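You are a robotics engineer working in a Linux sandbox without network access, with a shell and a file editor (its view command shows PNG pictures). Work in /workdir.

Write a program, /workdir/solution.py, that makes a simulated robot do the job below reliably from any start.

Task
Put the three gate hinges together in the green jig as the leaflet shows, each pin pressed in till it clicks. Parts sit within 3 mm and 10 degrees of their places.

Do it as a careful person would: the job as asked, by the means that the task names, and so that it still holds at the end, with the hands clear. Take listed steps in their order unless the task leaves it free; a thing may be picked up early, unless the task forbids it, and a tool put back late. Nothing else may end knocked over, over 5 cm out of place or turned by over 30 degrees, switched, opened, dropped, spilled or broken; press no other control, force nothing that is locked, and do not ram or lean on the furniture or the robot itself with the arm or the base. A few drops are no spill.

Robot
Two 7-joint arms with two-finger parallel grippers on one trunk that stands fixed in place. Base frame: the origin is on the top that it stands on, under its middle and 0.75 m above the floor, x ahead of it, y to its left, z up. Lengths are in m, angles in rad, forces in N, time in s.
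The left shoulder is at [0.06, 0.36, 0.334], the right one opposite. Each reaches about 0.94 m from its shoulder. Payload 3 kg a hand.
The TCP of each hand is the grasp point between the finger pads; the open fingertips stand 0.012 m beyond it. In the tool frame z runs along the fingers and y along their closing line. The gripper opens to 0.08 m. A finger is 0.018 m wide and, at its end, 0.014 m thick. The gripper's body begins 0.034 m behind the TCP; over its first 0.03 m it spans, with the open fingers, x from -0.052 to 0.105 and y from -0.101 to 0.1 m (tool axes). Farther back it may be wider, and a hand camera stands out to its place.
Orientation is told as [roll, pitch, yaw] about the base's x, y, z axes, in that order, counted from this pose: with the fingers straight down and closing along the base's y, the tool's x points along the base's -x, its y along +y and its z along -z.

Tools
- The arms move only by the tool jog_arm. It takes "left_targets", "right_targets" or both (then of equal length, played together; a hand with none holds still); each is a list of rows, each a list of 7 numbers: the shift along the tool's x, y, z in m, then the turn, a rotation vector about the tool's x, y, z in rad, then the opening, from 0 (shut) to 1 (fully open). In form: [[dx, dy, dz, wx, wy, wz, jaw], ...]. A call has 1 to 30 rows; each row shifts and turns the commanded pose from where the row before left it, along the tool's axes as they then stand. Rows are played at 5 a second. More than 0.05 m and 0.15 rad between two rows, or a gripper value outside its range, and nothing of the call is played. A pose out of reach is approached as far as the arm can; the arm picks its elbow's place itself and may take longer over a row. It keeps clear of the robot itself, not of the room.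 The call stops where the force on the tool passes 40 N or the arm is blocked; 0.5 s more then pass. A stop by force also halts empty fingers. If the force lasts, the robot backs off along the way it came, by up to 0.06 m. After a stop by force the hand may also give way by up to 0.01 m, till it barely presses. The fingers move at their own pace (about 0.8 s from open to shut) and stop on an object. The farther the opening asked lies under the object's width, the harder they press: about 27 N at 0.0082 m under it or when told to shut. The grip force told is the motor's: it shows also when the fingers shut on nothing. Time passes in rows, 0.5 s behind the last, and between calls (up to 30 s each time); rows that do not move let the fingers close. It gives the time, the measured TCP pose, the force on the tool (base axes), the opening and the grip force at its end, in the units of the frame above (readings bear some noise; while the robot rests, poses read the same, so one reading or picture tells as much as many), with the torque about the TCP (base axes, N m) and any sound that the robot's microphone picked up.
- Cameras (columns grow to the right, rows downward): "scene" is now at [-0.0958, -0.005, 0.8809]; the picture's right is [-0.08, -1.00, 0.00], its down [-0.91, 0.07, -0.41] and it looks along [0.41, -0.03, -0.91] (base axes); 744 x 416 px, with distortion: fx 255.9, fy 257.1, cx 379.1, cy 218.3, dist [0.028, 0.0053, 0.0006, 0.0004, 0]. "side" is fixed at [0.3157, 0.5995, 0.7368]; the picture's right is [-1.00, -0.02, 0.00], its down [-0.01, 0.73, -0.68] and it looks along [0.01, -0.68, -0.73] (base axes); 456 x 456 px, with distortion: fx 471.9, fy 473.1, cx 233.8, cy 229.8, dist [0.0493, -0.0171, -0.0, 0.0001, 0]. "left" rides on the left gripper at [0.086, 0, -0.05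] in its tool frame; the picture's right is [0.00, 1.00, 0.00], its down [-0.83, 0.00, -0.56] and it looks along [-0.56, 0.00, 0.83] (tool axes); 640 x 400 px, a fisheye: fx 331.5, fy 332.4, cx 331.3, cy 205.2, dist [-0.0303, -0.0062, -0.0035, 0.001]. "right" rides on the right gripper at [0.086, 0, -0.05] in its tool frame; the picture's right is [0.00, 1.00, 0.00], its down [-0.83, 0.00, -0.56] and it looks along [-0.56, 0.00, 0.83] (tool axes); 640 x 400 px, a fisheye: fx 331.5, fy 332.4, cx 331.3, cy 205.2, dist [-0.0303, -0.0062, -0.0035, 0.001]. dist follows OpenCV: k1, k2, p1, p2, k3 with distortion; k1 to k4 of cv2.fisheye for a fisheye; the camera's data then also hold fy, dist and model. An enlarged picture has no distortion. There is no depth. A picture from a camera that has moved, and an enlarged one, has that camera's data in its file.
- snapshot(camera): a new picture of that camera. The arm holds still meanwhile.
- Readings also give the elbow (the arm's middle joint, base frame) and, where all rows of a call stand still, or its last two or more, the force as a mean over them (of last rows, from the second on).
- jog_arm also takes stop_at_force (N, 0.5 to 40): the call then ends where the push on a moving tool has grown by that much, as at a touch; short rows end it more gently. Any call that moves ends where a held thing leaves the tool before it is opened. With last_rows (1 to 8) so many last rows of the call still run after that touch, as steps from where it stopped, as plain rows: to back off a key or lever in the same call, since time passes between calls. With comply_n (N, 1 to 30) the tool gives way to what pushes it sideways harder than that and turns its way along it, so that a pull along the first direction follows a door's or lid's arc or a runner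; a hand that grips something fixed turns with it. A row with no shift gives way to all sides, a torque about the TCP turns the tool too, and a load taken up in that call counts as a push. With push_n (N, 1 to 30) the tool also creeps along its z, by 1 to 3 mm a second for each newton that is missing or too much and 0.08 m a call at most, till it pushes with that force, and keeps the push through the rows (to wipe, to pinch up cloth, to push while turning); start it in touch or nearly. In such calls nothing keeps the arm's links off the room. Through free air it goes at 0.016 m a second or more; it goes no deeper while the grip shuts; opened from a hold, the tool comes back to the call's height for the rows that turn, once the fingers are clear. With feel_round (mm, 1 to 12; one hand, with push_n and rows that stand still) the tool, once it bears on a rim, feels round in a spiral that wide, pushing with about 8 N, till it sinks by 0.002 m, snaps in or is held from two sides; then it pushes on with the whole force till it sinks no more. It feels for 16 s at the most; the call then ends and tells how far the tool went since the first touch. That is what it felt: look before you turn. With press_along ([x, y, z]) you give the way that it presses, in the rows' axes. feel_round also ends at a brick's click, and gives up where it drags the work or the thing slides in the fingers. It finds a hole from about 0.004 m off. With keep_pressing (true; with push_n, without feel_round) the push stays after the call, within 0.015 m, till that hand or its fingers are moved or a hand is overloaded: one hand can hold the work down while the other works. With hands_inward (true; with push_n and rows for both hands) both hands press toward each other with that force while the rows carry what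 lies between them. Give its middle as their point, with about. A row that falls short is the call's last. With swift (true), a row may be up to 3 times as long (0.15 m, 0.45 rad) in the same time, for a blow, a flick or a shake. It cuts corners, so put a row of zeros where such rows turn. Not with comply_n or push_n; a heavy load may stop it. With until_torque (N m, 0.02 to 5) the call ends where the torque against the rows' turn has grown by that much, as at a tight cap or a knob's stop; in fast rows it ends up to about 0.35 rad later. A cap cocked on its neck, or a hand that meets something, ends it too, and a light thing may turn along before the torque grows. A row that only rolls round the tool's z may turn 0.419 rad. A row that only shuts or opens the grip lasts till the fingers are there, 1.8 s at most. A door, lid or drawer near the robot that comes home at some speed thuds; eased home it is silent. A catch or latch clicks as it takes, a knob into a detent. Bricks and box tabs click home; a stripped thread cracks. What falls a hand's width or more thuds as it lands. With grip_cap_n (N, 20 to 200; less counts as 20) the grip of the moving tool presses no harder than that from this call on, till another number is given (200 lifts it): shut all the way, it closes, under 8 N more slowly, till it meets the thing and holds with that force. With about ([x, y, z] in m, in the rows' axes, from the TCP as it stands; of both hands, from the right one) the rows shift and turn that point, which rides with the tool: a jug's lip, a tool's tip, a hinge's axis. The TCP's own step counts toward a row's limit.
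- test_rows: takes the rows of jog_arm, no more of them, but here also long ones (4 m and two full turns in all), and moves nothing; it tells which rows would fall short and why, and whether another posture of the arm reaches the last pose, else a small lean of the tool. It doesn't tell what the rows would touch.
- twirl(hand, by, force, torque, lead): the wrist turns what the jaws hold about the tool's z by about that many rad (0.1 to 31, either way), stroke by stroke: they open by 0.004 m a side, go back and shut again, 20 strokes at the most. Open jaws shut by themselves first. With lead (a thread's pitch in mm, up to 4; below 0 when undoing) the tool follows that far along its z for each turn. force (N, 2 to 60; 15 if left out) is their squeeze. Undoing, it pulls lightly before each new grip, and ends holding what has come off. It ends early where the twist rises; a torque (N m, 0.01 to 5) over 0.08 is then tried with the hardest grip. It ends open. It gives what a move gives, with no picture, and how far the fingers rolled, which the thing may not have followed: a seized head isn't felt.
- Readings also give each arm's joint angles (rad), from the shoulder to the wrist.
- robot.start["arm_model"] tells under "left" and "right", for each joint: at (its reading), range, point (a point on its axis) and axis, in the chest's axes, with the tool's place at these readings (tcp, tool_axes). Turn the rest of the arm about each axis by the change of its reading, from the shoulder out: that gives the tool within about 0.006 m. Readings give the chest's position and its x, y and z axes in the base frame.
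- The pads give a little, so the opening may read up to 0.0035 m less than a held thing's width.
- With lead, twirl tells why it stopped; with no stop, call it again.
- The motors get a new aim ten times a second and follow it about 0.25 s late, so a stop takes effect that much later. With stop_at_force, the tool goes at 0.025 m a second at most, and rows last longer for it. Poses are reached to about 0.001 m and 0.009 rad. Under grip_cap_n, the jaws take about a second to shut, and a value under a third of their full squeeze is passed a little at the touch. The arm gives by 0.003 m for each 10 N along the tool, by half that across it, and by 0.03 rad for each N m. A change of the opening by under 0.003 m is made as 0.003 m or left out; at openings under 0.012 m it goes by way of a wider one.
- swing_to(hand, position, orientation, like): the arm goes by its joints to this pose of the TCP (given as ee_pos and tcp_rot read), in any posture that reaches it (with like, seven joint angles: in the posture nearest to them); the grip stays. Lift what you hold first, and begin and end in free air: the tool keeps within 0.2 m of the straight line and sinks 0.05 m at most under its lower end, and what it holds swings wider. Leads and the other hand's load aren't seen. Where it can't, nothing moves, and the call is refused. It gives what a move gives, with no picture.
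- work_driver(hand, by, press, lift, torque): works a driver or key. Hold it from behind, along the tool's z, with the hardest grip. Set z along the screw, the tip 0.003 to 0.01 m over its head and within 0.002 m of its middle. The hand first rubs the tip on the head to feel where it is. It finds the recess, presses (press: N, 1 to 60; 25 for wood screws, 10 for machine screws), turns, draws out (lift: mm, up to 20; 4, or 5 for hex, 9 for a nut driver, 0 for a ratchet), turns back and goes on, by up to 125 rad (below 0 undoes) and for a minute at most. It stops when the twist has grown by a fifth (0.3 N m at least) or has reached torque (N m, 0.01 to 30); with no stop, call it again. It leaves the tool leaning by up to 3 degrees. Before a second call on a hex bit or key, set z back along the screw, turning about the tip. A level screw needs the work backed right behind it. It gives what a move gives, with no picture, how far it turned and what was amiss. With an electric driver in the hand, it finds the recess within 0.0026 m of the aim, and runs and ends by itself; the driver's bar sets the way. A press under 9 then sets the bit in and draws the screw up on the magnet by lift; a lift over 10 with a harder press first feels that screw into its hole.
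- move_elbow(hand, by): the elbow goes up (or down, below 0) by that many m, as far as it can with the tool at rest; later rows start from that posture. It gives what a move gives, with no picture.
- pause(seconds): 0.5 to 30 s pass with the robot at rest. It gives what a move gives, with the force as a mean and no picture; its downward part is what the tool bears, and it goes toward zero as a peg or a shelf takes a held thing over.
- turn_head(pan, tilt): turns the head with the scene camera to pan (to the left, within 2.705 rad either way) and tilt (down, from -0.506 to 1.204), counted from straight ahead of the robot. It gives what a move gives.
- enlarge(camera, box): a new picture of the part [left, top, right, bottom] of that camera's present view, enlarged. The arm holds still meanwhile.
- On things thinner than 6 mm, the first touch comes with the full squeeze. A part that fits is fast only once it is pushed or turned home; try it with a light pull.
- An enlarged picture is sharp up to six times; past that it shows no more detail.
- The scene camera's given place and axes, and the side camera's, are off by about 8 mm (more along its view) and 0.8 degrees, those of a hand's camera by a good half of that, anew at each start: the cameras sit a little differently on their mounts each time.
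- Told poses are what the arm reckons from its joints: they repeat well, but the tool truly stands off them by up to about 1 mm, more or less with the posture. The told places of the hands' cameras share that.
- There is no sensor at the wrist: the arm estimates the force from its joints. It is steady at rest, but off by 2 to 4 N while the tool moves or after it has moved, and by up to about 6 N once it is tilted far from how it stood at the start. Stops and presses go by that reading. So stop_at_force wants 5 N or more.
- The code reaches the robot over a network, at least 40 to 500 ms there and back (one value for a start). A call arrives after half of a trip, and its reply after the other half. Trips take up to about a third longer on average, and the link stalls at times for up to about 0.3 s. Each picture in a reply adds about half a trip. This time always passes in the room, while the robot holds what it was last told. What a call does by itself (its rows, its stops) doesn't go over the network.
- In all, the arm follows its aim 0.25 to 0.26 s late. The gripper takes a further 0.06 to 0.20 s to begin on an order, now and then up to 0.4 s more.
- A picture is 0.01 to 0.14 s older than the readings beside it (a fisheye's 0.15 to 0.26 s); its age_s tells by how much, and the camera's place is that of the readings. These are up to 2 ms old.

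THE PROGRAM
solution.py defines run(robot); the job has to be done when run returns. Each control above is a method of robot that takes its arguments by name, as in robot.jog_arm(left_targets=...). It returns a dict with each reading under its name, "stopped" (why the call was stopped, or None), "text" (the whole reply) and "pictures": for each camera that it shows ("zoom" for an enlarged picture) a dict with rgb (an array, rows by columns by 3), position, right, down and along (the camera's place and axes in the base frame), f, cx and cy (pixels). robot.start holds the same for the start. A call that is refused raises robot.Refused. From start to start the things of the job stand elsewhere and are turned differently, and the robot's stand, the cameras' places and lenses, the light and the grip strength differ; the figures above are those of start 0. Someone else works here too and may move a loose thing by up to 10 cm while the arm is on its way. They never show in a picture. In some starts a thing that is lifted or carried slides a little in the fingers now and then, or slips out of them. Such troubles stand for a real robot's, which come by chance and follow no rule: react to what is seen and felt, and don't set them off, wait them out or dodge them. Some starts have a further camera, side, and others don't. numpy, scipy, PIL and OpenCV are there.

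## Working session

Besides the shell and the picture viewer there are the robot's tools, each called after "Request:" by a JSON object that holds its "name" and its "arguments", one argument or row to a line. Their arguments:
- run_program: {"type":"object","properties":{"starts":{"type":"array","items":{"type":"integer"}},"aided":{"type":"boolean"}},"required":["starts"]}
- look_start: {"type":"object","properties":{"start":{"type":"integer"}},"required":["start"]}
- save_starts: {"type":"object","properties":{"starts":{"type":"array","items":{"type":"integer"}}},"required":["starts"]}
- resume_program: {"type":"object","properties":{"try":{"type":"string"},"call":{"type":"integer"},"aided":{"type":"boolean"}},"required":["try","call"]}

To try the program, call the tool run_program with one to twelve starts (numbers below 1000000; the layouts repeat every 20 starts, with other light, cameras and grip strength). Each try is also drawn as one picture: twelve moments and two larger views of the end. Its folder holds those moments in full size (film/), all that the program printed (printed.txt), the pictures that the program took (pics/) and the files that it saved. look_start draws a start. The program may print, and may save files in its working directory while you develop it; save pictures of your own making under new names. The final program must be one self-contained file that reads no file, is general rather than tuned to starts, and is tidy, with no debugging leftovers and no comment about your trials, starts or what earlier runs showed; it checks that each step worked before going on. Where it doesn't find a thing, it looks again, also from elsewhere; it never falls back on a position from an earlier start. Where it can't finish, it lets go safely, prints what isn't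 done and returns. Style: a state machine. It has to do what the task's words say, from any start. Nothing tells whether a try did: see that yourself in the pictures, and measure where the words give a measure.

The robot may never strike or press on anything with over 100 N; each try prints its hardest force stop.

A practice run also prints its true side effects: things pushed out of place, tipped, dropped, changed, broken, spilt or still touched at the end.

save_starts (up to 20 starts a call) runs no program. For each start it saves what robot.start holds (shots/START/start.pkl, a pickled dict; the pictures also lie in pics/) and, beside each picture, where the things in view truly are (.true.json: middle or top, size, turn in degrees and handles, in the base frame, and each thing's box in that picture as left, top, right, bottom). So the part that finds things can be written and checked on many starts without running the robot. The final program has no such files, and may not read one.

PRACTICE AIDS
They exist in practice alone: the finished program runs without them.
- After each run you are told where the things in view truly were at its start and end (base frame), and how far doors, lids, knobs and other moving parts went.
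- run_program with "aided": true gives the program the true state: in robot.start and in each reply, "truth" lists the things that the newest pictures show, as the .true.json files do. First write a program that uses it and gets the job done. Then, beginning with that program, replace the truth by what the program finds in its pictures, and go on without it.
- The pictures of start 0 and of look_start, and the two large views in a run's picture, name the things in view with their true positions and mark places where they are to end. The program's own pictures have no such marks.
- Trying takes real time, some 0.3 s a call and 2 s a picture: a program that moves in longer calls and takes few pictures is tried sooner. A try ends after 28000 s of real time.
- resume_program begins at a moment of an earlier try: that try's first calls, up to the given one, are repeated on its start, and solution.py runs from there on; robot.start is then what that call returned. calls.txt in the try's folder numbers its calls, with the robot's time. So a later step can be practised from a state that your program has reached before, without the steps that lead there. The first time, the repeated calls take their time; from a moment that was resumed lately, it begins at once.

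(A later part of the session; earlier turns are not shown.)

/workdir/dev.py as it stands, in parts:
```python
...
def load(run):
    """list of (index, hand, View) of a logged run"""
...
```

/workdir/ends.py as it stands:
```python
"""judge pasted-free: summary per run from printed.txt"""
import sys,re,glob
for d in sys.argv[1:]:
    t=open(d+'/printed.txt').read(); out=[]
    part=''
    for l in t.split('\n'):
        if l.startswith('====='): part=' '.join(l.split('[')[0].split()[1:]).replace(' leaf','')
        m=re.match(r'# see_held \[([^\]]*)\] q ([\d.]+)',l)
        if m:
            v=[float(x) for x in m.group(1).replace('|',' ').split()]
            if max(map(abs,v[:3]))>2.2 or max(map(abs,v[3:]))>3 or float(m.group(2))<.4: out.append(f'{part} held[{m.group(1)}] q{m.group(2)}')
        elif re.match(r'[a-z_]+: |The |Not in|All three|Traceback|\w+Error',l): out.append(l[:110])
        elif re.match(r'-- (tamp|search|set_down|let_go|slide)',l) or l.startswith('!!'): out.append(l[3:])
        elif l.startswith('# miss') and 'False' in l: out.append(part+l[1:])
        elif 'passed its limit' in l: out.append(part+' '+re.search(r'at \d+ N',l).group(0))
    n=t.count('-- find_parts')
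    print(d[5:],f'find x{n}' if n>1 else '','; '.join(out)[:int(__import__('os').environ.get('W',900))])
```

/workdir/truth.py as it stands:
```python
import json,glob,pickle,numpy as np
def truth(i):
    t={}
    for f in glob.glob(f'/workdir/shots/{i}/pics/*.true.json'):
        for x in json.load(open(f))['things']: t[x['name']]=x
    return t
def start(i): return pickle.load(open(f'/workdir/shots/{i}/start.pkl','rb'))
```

Request:
{"name": "run_program", "arguments": {
  "starts": [106,115,119,123,128,133,130,120]
}}

```text
start 106: the program ran to its end; ended at 781 s after 710 calls; force stops 0; side effects: none; picture: runs/026_start106/film.png
truly, at the start (base frame, m): hinge jig middle [0.205, -0.073, 0.014], turned -20.0 degrees; small lower leaf middle [0.14, 0.11, 0.032], turned -95.0 degrees; small nylon washer middle [0.18, -0.437, 0.023], turned -94.0 degrees; small upper leaf middle [0.284, 0.239, 0.039], turned -95.0 degrees; medium lower leaf middle [0.155, 0.249, 0.036], turned -95.0 degrees; medium nylon washer middle [0.187, -0.318, 0.023], turned -94.0 degrees; medium upper leaf middle [0.275, 0.169, 0.043], turned -95.0 degrees; large lower leaf middle [0.153, 0.179, 0.039], turned -95.0 degrees; large nylon washer middle [0.184, -0.377, 0.023], turned -94.0 degrees; large upper leaf middle [0.266, 0.1, 0.048], turned -95.0 degrees; small hinge pin middle [0.264, -0.382, 0.037], turned -4.0 degrees; medium hinge pin middle [0.26, -0.442, 0.037], turned -4.0 degrees; large hinge pin middle [0.267, -0.322, 0.037], turned -4.0 degrees; hinge leaflet middle [0.473, -0.101, 0.133], turned -91.0 degrees; hinge pin board middle [0.224, -0.38, 0.014], turned -94.0 degrees; hinge leaf board middle [0.21, 0.175, 0.006], turned -95.0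 degrees
truly, at the end (base frame, m): hinge jig middle [0.205, -0.073, 0.014], turned -20.0 degrees; small lower leaf middle [0.127, -0.039, 0.033], turned -20.0 degrees; small nylon washer middle [0.121, -0.059, 0.057], turned -87.0 degrees; small upper leaf middle [0.113, -0.079, 0.086], turned -20.0 degrees; medium lower leaf middle [0.209, -0.064, 0.037], turned -20.0 degrees; medium nylon washer middle [0.201, -0.088, 0.064], turned -167.0 degrees; medium upper leaf middle [0.192, -0.111, 0.098], turned -20.0 degrees; large lower leaf middle [0.282, -0.135, 0.059], turned 154.0 degrees; large nylon washer middle [0.304, -0.103, 0.073], turned 68.0 degrees; large upper leaf middle [0.378, -0.004, 0.029], turned -1.0 degrees; small hinge pin middle [0.12, -0.059, 0.058], turned -74.0 degrees; medium hinge pin middle [0.201, -0.088, 0.065], turned -116.0 degrees; large hinge pin middle [0.305, -0.103, 0.074], turned 179.0 degrees

start 115: the program ran to its end; ended at 528 s after 400 calls; force stops 0; side effects: none; picture: runs/026_start115/film.png
truly, at the start (base frame, m): hinge jig middle [0.226, -0.048, 0.014], turned 28.0 degrees; small lower leaf middle [0.201, 0.18, 0.032], turned -90.0 degrees; small nylon washer middle [0.206, -0.349, 0.023], turned -112.0 degrees; small upper leaf middle [0.335, 0.32, 0.039], turned -90.0 degrees; medium lower leaf middle [0.205, 0.32, 0.036], turned -90.0 degrees; medium nylon washer middle [0.25, -0.238, 0.023], turned -112.0 degrees; medium upper leaf middle [0.331, 0.25, 0.043], turned -90.0 degrees; large lower leaf middle [0.208, 0.25, 0.039], turned -90.0 degrees; large nylon washer middle [0.228, -0.294, 0.023], turned -112.0 degrees; large upper leaf middle [0.327, 0.18, 0.048],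 turned -90.0 degrees; small hinge pin middle [0.302, -0.324, 0.037], turned -22.0 degrees; medium hinge pin middle [0.28, -0.379, 0.037], turned -22.0 degrees; large hinge pin middle [0.325, -0.268, 0.037], turned -22.0 degrees; hinge leaflet middle [0.524, -0.055, 0.133], turned -86.0 degrees; hinge leaf board middle [0.265, 0.25, 0.006], turned -90.0 degrees; hinge pin board middle [0.265, -0.309, 0.014], turned -112.0 degrees
truly, at the end (base frame, m): hinge jig middle [0.226, -0.048, 0.014], turned 28.0 degrees; small lower leaf middle [0.148, -0.082, 0.033], turned 28.0 degrees; small nylon washer middle [0.158, -0.101, 0.057], turned -153.0 degrees; small upper leaf middle [0.168, -0.12, 0.087], turned 28.0 degrees; medium lower leaf middle [0.222, -0.04, 0.037], turned 27.0 degrees; medium nylon washer middle [0.233, -0.062, 0.064], turned -113.0 degrees; medium upper leaf middle [0.245, -0.084, 0.098], turned 28.0 degrees; large lower leaf middle [0.296, 0.003, 0.04], turned 28.0 degrees; large nylon washer middle [0.309, -0.022, 0.071], turned -73.0 degrees; large upper leaf middle [0.322, -0.048, 0.109], turned 27.0 degrees; small hinge pin middle [0.158, -0.101, 0.058], turned -24.0 degrees; medium hinge pin middle [0.233, -0.062, 0.065], turned -4.0 degrees; large hinge pin middle [0.309, -0.022, 0.072], turned -3.0 degrees

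start 119: the program ran to its end; ended at 695 s after 388 calls; force stops 0; side effects: none; picture: runs/026_start119/film.png
truly, at the start (base frame, m): hinge jig middle [0.245, -0.075, 0.014], turned -90.0 degrees; small lower leaf middle [0.186, 0.113, 0.032], turned -88.0 degrees; small nylon washer middle [0.186, -0.399, 0.023], turned -100.0 degrees; small upper leaf middle [0.315, 0.256, 0.039], turned -88.0 degrees; medium lower leaf middle [0.186, 0.253, 0.036], turned -88.0 degrees; medium nylon washer middle [0.205, -0.281, 0.023], turned -100.0 degrees; medium upper leaf middle [0.314, 0.186, 0.043], turned -88.0 degrees; large lower leaf middle [0.191, 0.183, 0.039], turned -88.0 degrees; large nylon washer middle [0.196, -0.34, 0.023], turned -100.0 degrees; large upper leaf middle [0.312, 0.116, 0.048], turned -88.0 degrees; small hinge pin middle [0.274, -0.353, 0.037], turned -10.0 degrees; medium hinge pin middle [0.264, -0.412, 0.037], turned -10.0 degrees; large hinge pin middle [0.284, -0.294, 0.037], turned -10.0 degrees; hinge leaflet middle [0.522, -0.111, 0.133], turned -85.0 degrees
truly, at the end (base frame, m): hinge jig middle [0.245, -0.075, 0.014], turned -90.0 degrees; small lower leaf middle [0.251, 0.01, 0.033], turned -90.0 degrees; small nylon washer middle [0.231, 0.011, 0.057], turned -162.0 degrees; small upper leaf middle [0.209, 0.011, 0.087], turned -91.0 degrees; medium lower leaf middle [0.255, -0.075, 0.037], turned -90.0 degrees; medium nylon washer middle [0.23, -0.075, 0.064], turned -80.0 degrees; medium upper leaf middle [0.205, -0.075, 0.098], turned -90.0 degrees; large lower leaf middle [0.258, -0.16, 0.04], turned -90.0 degrees; large nylon washer middle [0.23, -0.16, 0.071], turned -79.0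 degrees; large upper leaf middle [0.201, -0.16, 0.109], turned -90.0 degrees; small hinge pin middle [0.23, 0.01, 0.058], turned 11.0 degrees; medium hinge pin middle [0.23, -0.075, 0.065], turned 12.0 degrees; large hinge pin middle [0.23, -0.16, 0.073], turned -7.0 degrees

start 123: the program ran to its end; ended at 497 s after 393 calls; force stops 0; side effects: none; picture: runs/026_start123/film.png
truly, at the start (base frame, m): hinge jig middle [0.268, -0.075, 0.014], turned -5.0 degrees; small lower leaf middle [0.231, 0.106, 0.032], turned -95.0 degrees; small nylon washer middle [0.21, -0.411, 0.023], turned -85.0 degrees; small upper leaf middle [0.375, 0.235, 0.039], turned -95.0 degrees; medium lower leaf middle [0.246, 0.246, 0.036], turned -95.0 degrees; medium nylon washer middle [0.2, -0.291, 0.023], turned -85.0 degrees; medium upper leaf middle [0.366, 0.165, 0.043], turned -95.0 degrees; large lower leaf middle [0.244, 0.176, 0.039], turned -95.0 degrees; large nylon washer middle [0.205, -0.351, 0.023], turned -85.0 degrees; large upper leaf middle [0.356, 0.096, 0.048], turned -95.0 degrees; small hinge pin middle [0.285, -0.345, 0.037], turned 5.0 degrees; medium hinge pin middle [0.29, -0.405, 0.037], turned 5.0 degrees; large hinge pin middle [0.28, -0.285, 0.037], turned 5.0 degrees; hinge leaflet middle [0.541, -0.084, 0.133], turned -92.0 degrees; hinge leaf board middle [0.3, 0.171, 0.006], turned -95.0 degrees
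truly, at the end (base frame, m): hinge jig middle [0.268, -0.075, 0.014], turned -5.0 degrees; small lower leaf middle [0.184, -0.061, 0.033], turned -5.0 degrees; small nylon washer middle [0.182, -0.082, 0.057], turned -88.0 degrees; small upper leaf middle [0.18, -0.104, 0.087], turned -5.0 degrees; medium lower leaf middle [0.269, -0.065, 0.037], turned -5.0 degrees; medium nylon washer middle [0.267, -0.09, 0.064], turned -121.0 degrees; medium upper leaf middle [0.264, -0.115, 0.098], turned -6.0 degrees; large lower leaf middle [0.354, -0.07, 0.04], turned -5.0 degrees; large nylon washer middle [0.351, -0.098, 0.071], turned -60.0 degrees; large upper leaf middle [0.349, -0.126, 0.109], turned -5.0 degrees; small hinge pin middle [0.182, -0.082, 0.058], turned 9.0 degrees; medium hinge pin middle [0.267, -0.09, 0.065], turned 30.0 degrees; large hinge pin middle [0.351, -0.098, 0.072], turned 30.0 degrees

start 128: the program ran to its end; ended at 612 s after 446 calls; force stops 0; side effects: none; picture: runs/026_start128/film.png
truly, at the start (base frame, m): hinge jig middle [0.374, -0.187, 0.014], turned -86.0 degrees; small lower leaf middle [0.234, 0.063, 0.032], turned -98.0 degrees; small nylon washer middle [0.287, -0.521, 0.023], turned -84.0 degrees; small upper leaf middle [0.384, 0.184, 0.039], turned -98.0 degrees; medium lower leaf middle [0.256, 0.201, 0.036], turned -98.0 degrees; medium nylon washer middle [0.275, -0.402, 0.023], turned -84.0 degrees; medium upper leaf middle [0.372, 0.115, 0.043], turned -98.0 degrees; large lower leaf middle [0.25, 0.131, 0.039], turned -98.0 degrees; large nylon washer middle [0.281, -0.462, 0.023], turned -84.0 degrees; large upper leaf middle [0.359, 0.046, 0.048], turned -98.0 degrees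; small hinge pin middle [0.36, -0.454, 0.037], turned 6.0 degrees; medium hinge pin middle [0.366, -0.513, 0.037], turned 6.0 degrees; large hinge pin middle [0.354, -0.394, 0.037], turned 6.0 degrees; hinge leaflet middle [0.58, -0.14, 0.133], turned -91.0 degrees; hinge pin board middle [0.321, -0.458, 0.014], turned -84.0 degrees; hinge leaf board middle [0.307, 0.124, 0.006], turned -98.0 degrees
truly, at the end (base frame, m): hinge jig middle [0.374, -0.187, 0.014], turned -86.0 degrees; small lower leaf middle [0.374, -0.102, 0.033], turned -86.0 degrees; small nylon washer middle [0.354, -0.103, 0.057], turned -31.0 degrees; small upper leaf middle [0.332, -0.105, 0.086], turned -86.0 degrees; medium lower leaf middle [0.384, -0.186, 0.037], turned -86.0 degrees; medium nylon washer middle [0.36, -0.189, 0.064], turned -80.0 degrees; medium upper leaf middle [0.335, -0.19, 0.098], turned -86.0 degrees; large lower leaf middle [0.393, -0.27, 0.04], turned -86.0 degrees; large nylon washer middle [0.365, -0.272, 0.071], turned -45.0 degrees; large upper leaf middle [0.336, -0.274, 0.109], turned -86.0 degrees; small hinge pin middle [0.354, -0.103, 0.058], turned 111.0 degrees; medium hinge pin middle [0.36, -0.188, 0.065], turned 49.0 degrees; large hinge pin middle [0.365, -0.272, 0.072], turned 10.0 degrees

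start 133: the program ran to its end; ended at 527 s after 386 calls; force stops 0; side effects: none; picture: runs/026_start133/film.png
truly, at the start (base frame, m): hinge jig middle [0.271, -0.142, 0.014], turned -21.0 degrees; small lower leaf middle [0.253, 0.06, 0.032], turned -83.0 degrees; small nylon washer middle [0.244, -0.426, 0.023], turned -92.0 degrees; small upper leaf middle [0.367, 0.215, 0.039], turned -83.0 degrees; medium lower leaf middle [0.238, 0.199, 0.036], turned -83.0 degrees; medium nylon washer middle [0.248, -0.306, 0.023], turned -92.0 degrees; medium upper leaf middle [0.372, 0.145, 0.043], turned -83.0 degrees; large lower leaf middle [0.251, 0.13, 0.039], turned -83.0 degrees; large nylon washer middle [0.246, -0.366, 0.023], turned -92.0 degrees; large upper leaf middle [0.378, 0.076, 0.048], turned -83.0 degrees; small hinge pin middle [0.326, -0.369, 0.037], turned -2.0 degrees; medium hinge pin middle [0.323, -0.429, 0.037], turned -2.0 degrees; large hinge pin middle [0.328, -0.309, 0.037], turned -2.0 degrees; hinge leaflet middle [0.563, -0.146, 0.133], turned -90.0 degrees; hinge pin board middle [0.286, -0.367, 0.014], turned -92.0 degrees; hinge leaf board middle [0.307, 0.137, 0.006], turned -83.0 degrees
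truly, at the end (base frame, m): hinge jig middle [0.271, -0.142, 0.014], turned -21.0 degrees; small lower leaf middle [0.194, -0.105, 0.033], turned -21.0 degrees; small nylon washer middle [0.187, -0.125, 0.057], turned -165.0 degrees; small upper leaf middle [0.179, -0.146, 0.087], turned -21.0 degrees; medium lower leaf middle [0.275, -0.133, 0.037], turned -21.0 degrees; medium nylon washer middle [0.266, -0.156, 0.064], turned -63.0 degrees; medium upper leaf middle [0.258, -0.179, 0.098], turned -21.0 degrees; large lower leaf middle [0.356, -0.161, 0.04], turned -21.0 degrees; large nylon washer middle [0.346, -0.187, 0.071], turned -65.0 degrees; large upper leaf middle [0.336, -0.214, 0.109], turned -21.0 degrees; small hinge pin middle [0.187, -0.125, 0.058], turned -13.0 degrees; medium hinge pin middle [0.267, -0.156, 0.066], turned -93.0 degrees; large hinge pin middle [0.346, -0.187, 0.072], turned 6.0 degrees

start 130: the program ran to its end; ended at 572 s after 382 calls; force stops 0; side effects: none; picture: runs/026_start130/film.png
truly, at the start (base frame, m): hinge jig middle [0.261, -0.144, 0.014], turned -173.0 degrees; small lower leaf middle [0.235, 0.118, 0.032], turned -91.0 degrees; small nylon washer middle [0.261, -0.423, 0.023], turned -106.0 degrees; small upper leaf middle [0.372, 0.254, 0.039], turned -91.0 degrees; medium lower leaf middle [0.242, 0.258, 0.036], turned -91.0 degrees; medium nylon washer middle [0.295, -0.308, 0.023], turned -106.0 degrees; medium upper leaf middle [0.366, 0.184, 0.043], turned -91.0 degrees; large lower leaf middle [0.244, 0.187, 0.039], turned -91.0 degrees; large nylon washer middle [0.278, -0.366, 0.023], turned -106.0 degrees; large upper leaf middle [0.361, 0.114, 0.048], turned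 -91.0 degrees; small hinge pin middle [0.355, -0.388, 0.037], turned -16.0 degrees; medium hinge pin middle [0.338, -0.445, 0.037], turned -16.0 degrees; large hinge pin middle [0.371, -0.33, 0.037], turned -16.0 degrees; hinge leaflet middle [0.545, -0.136, 0.133], turned -91.0 degrees; hinge pin board middle [0.316, -0.377, 0.014], turned -106.0 degrees; hinge leaf board middle [0.301, 0.186, 0.006], turned -91.0 degrees
truly, at the end (base frame, m): hinge jig middle [0.261, -0.144, 0.014], turned -173.0 degrees; small lower leaf middle [0.346, -0.139, 0.033], turned -172.0 degrees; small nylon washer middle [0.343, -0.119, 0.057], turned -170.0 degrees; small upper leaf middle [0.341, -0.097, 0.087], turned -173.0 degrees; medium lower leaf middle [0.263, -0.153, 0.037], turned -173.0 degrees; medium nylon washer middle [0.259, -0.129, 0.064], turned -109.0 degrees; medium upper leaf middle [0.257, -0.104, 0.098], turned -173.0 degrees; large lower leaf middle [0.178, -0.168, 0.04], turned -173.0 degrees; large nylon washer middle [0.175, -0.141, 0.071], turned -108.0 degrees; large upper leaf middle [0.172, -0.112, 0.109], turned -173.0 degrees; small hinge pin middle [0.343, -0.119, 0.058], turned 1.0 degrees; medium hinge pin middle [0.26, -0.129, 0.065], turned -19.0 degrees; large hinge pin middle [0.175, -0.141, 0.072], turned -40.0 degrees

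start 120: the program ran to its end; ended at 572 s after 391 calls; force stops 0; side effects: none; picture: runs/026_start120/film.png
truly, at the start (base frame, m): hinge jig middle [0.299, -0.034, 0.014], turned -21.0 degrees; small lower leaf middle [0.23, 0.148, 0.032], turned -95.0 degrees; small nylon washer middle [0.211, -0.421, 0.023], turned -101.0 degrees; small upper leaf middle [0.374, 0.277, 0.039], turned -95.0 degrees; medium lower leaf middle [0.245, 0.287, 0.036], turned -95.0 degrees; medium nylon washer middle [0.234, -0.303, 0.023], turned -101.0 degrees; medium upper leaf middle [0.365, 0.207, 0.043], turned -95.0 degrees; large lower leaf middle [0.243, 0.217, 0.039], turned -95.0 degrees; large nylon washer middle [0.223, -0.362, 0.023], turned -101.0 degrees; large upper leaf middle [0.356, 0.138, 0.048], turned -95.0 degrees; small hinge pin middle [0.301, -0.377, 0.037], turned -11.0 degrees; medium hinge pin middle [0.29, -0.436, 0.037], turned -11.0 degrees; large hinge pin middle [0.313, -0.318, 0.037], turned -11.0 degrees; hinge leaflet middle [0.58, -0.191, 0.133], turned -92.0 degrees; hinge pin board middle [0.262, -0.369, 0.014], turned -101.0 degrees; hinge leaf board middle [0.3, 0.212, 0.006], turned -95.0 degrees
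truly, at the end (base frame, m): hinge jig middle [0.299, -0.034, 0.014], turned -21.0 degrees; small lower leaf middle [0.223, 0.002, 0.033], turned -22.0 degrees; small nylon washer middle [0.215, -0.017, 0.057], turned -93.0 degrees; small upper leaf middle [0.207, -0.038, 0.086], turned -21.0 degrees; medium lower leaf middle [0.303, -0.026, 0.037], turned -21.0 degrees; medium nylon washer middle [0.294, -0.048, 0.064], turned -73.0 degrees; medium upper leaf middle [0.286, -0.071, 0.098], turned -21.0 degrees; large lower leaf middle [0.384, -0.053, 0.04], turned -22.0 degrees; large nylon washer middle [0.373, -0.08, 0.071], turned -91.0 degrees; large upper leaf middle [0.363, -0.106, 0.109], turned -21.0 degrees; small hinge pin middle [0.215, -0.018, 0.058], turned -2.0 degrees; medium hinge pin middle [0.294, -0.048, 0.065], turned -161.0 degrees; large hinge pin middle [0.373, -0.079, 0.072], turned -2.0 degrees
```

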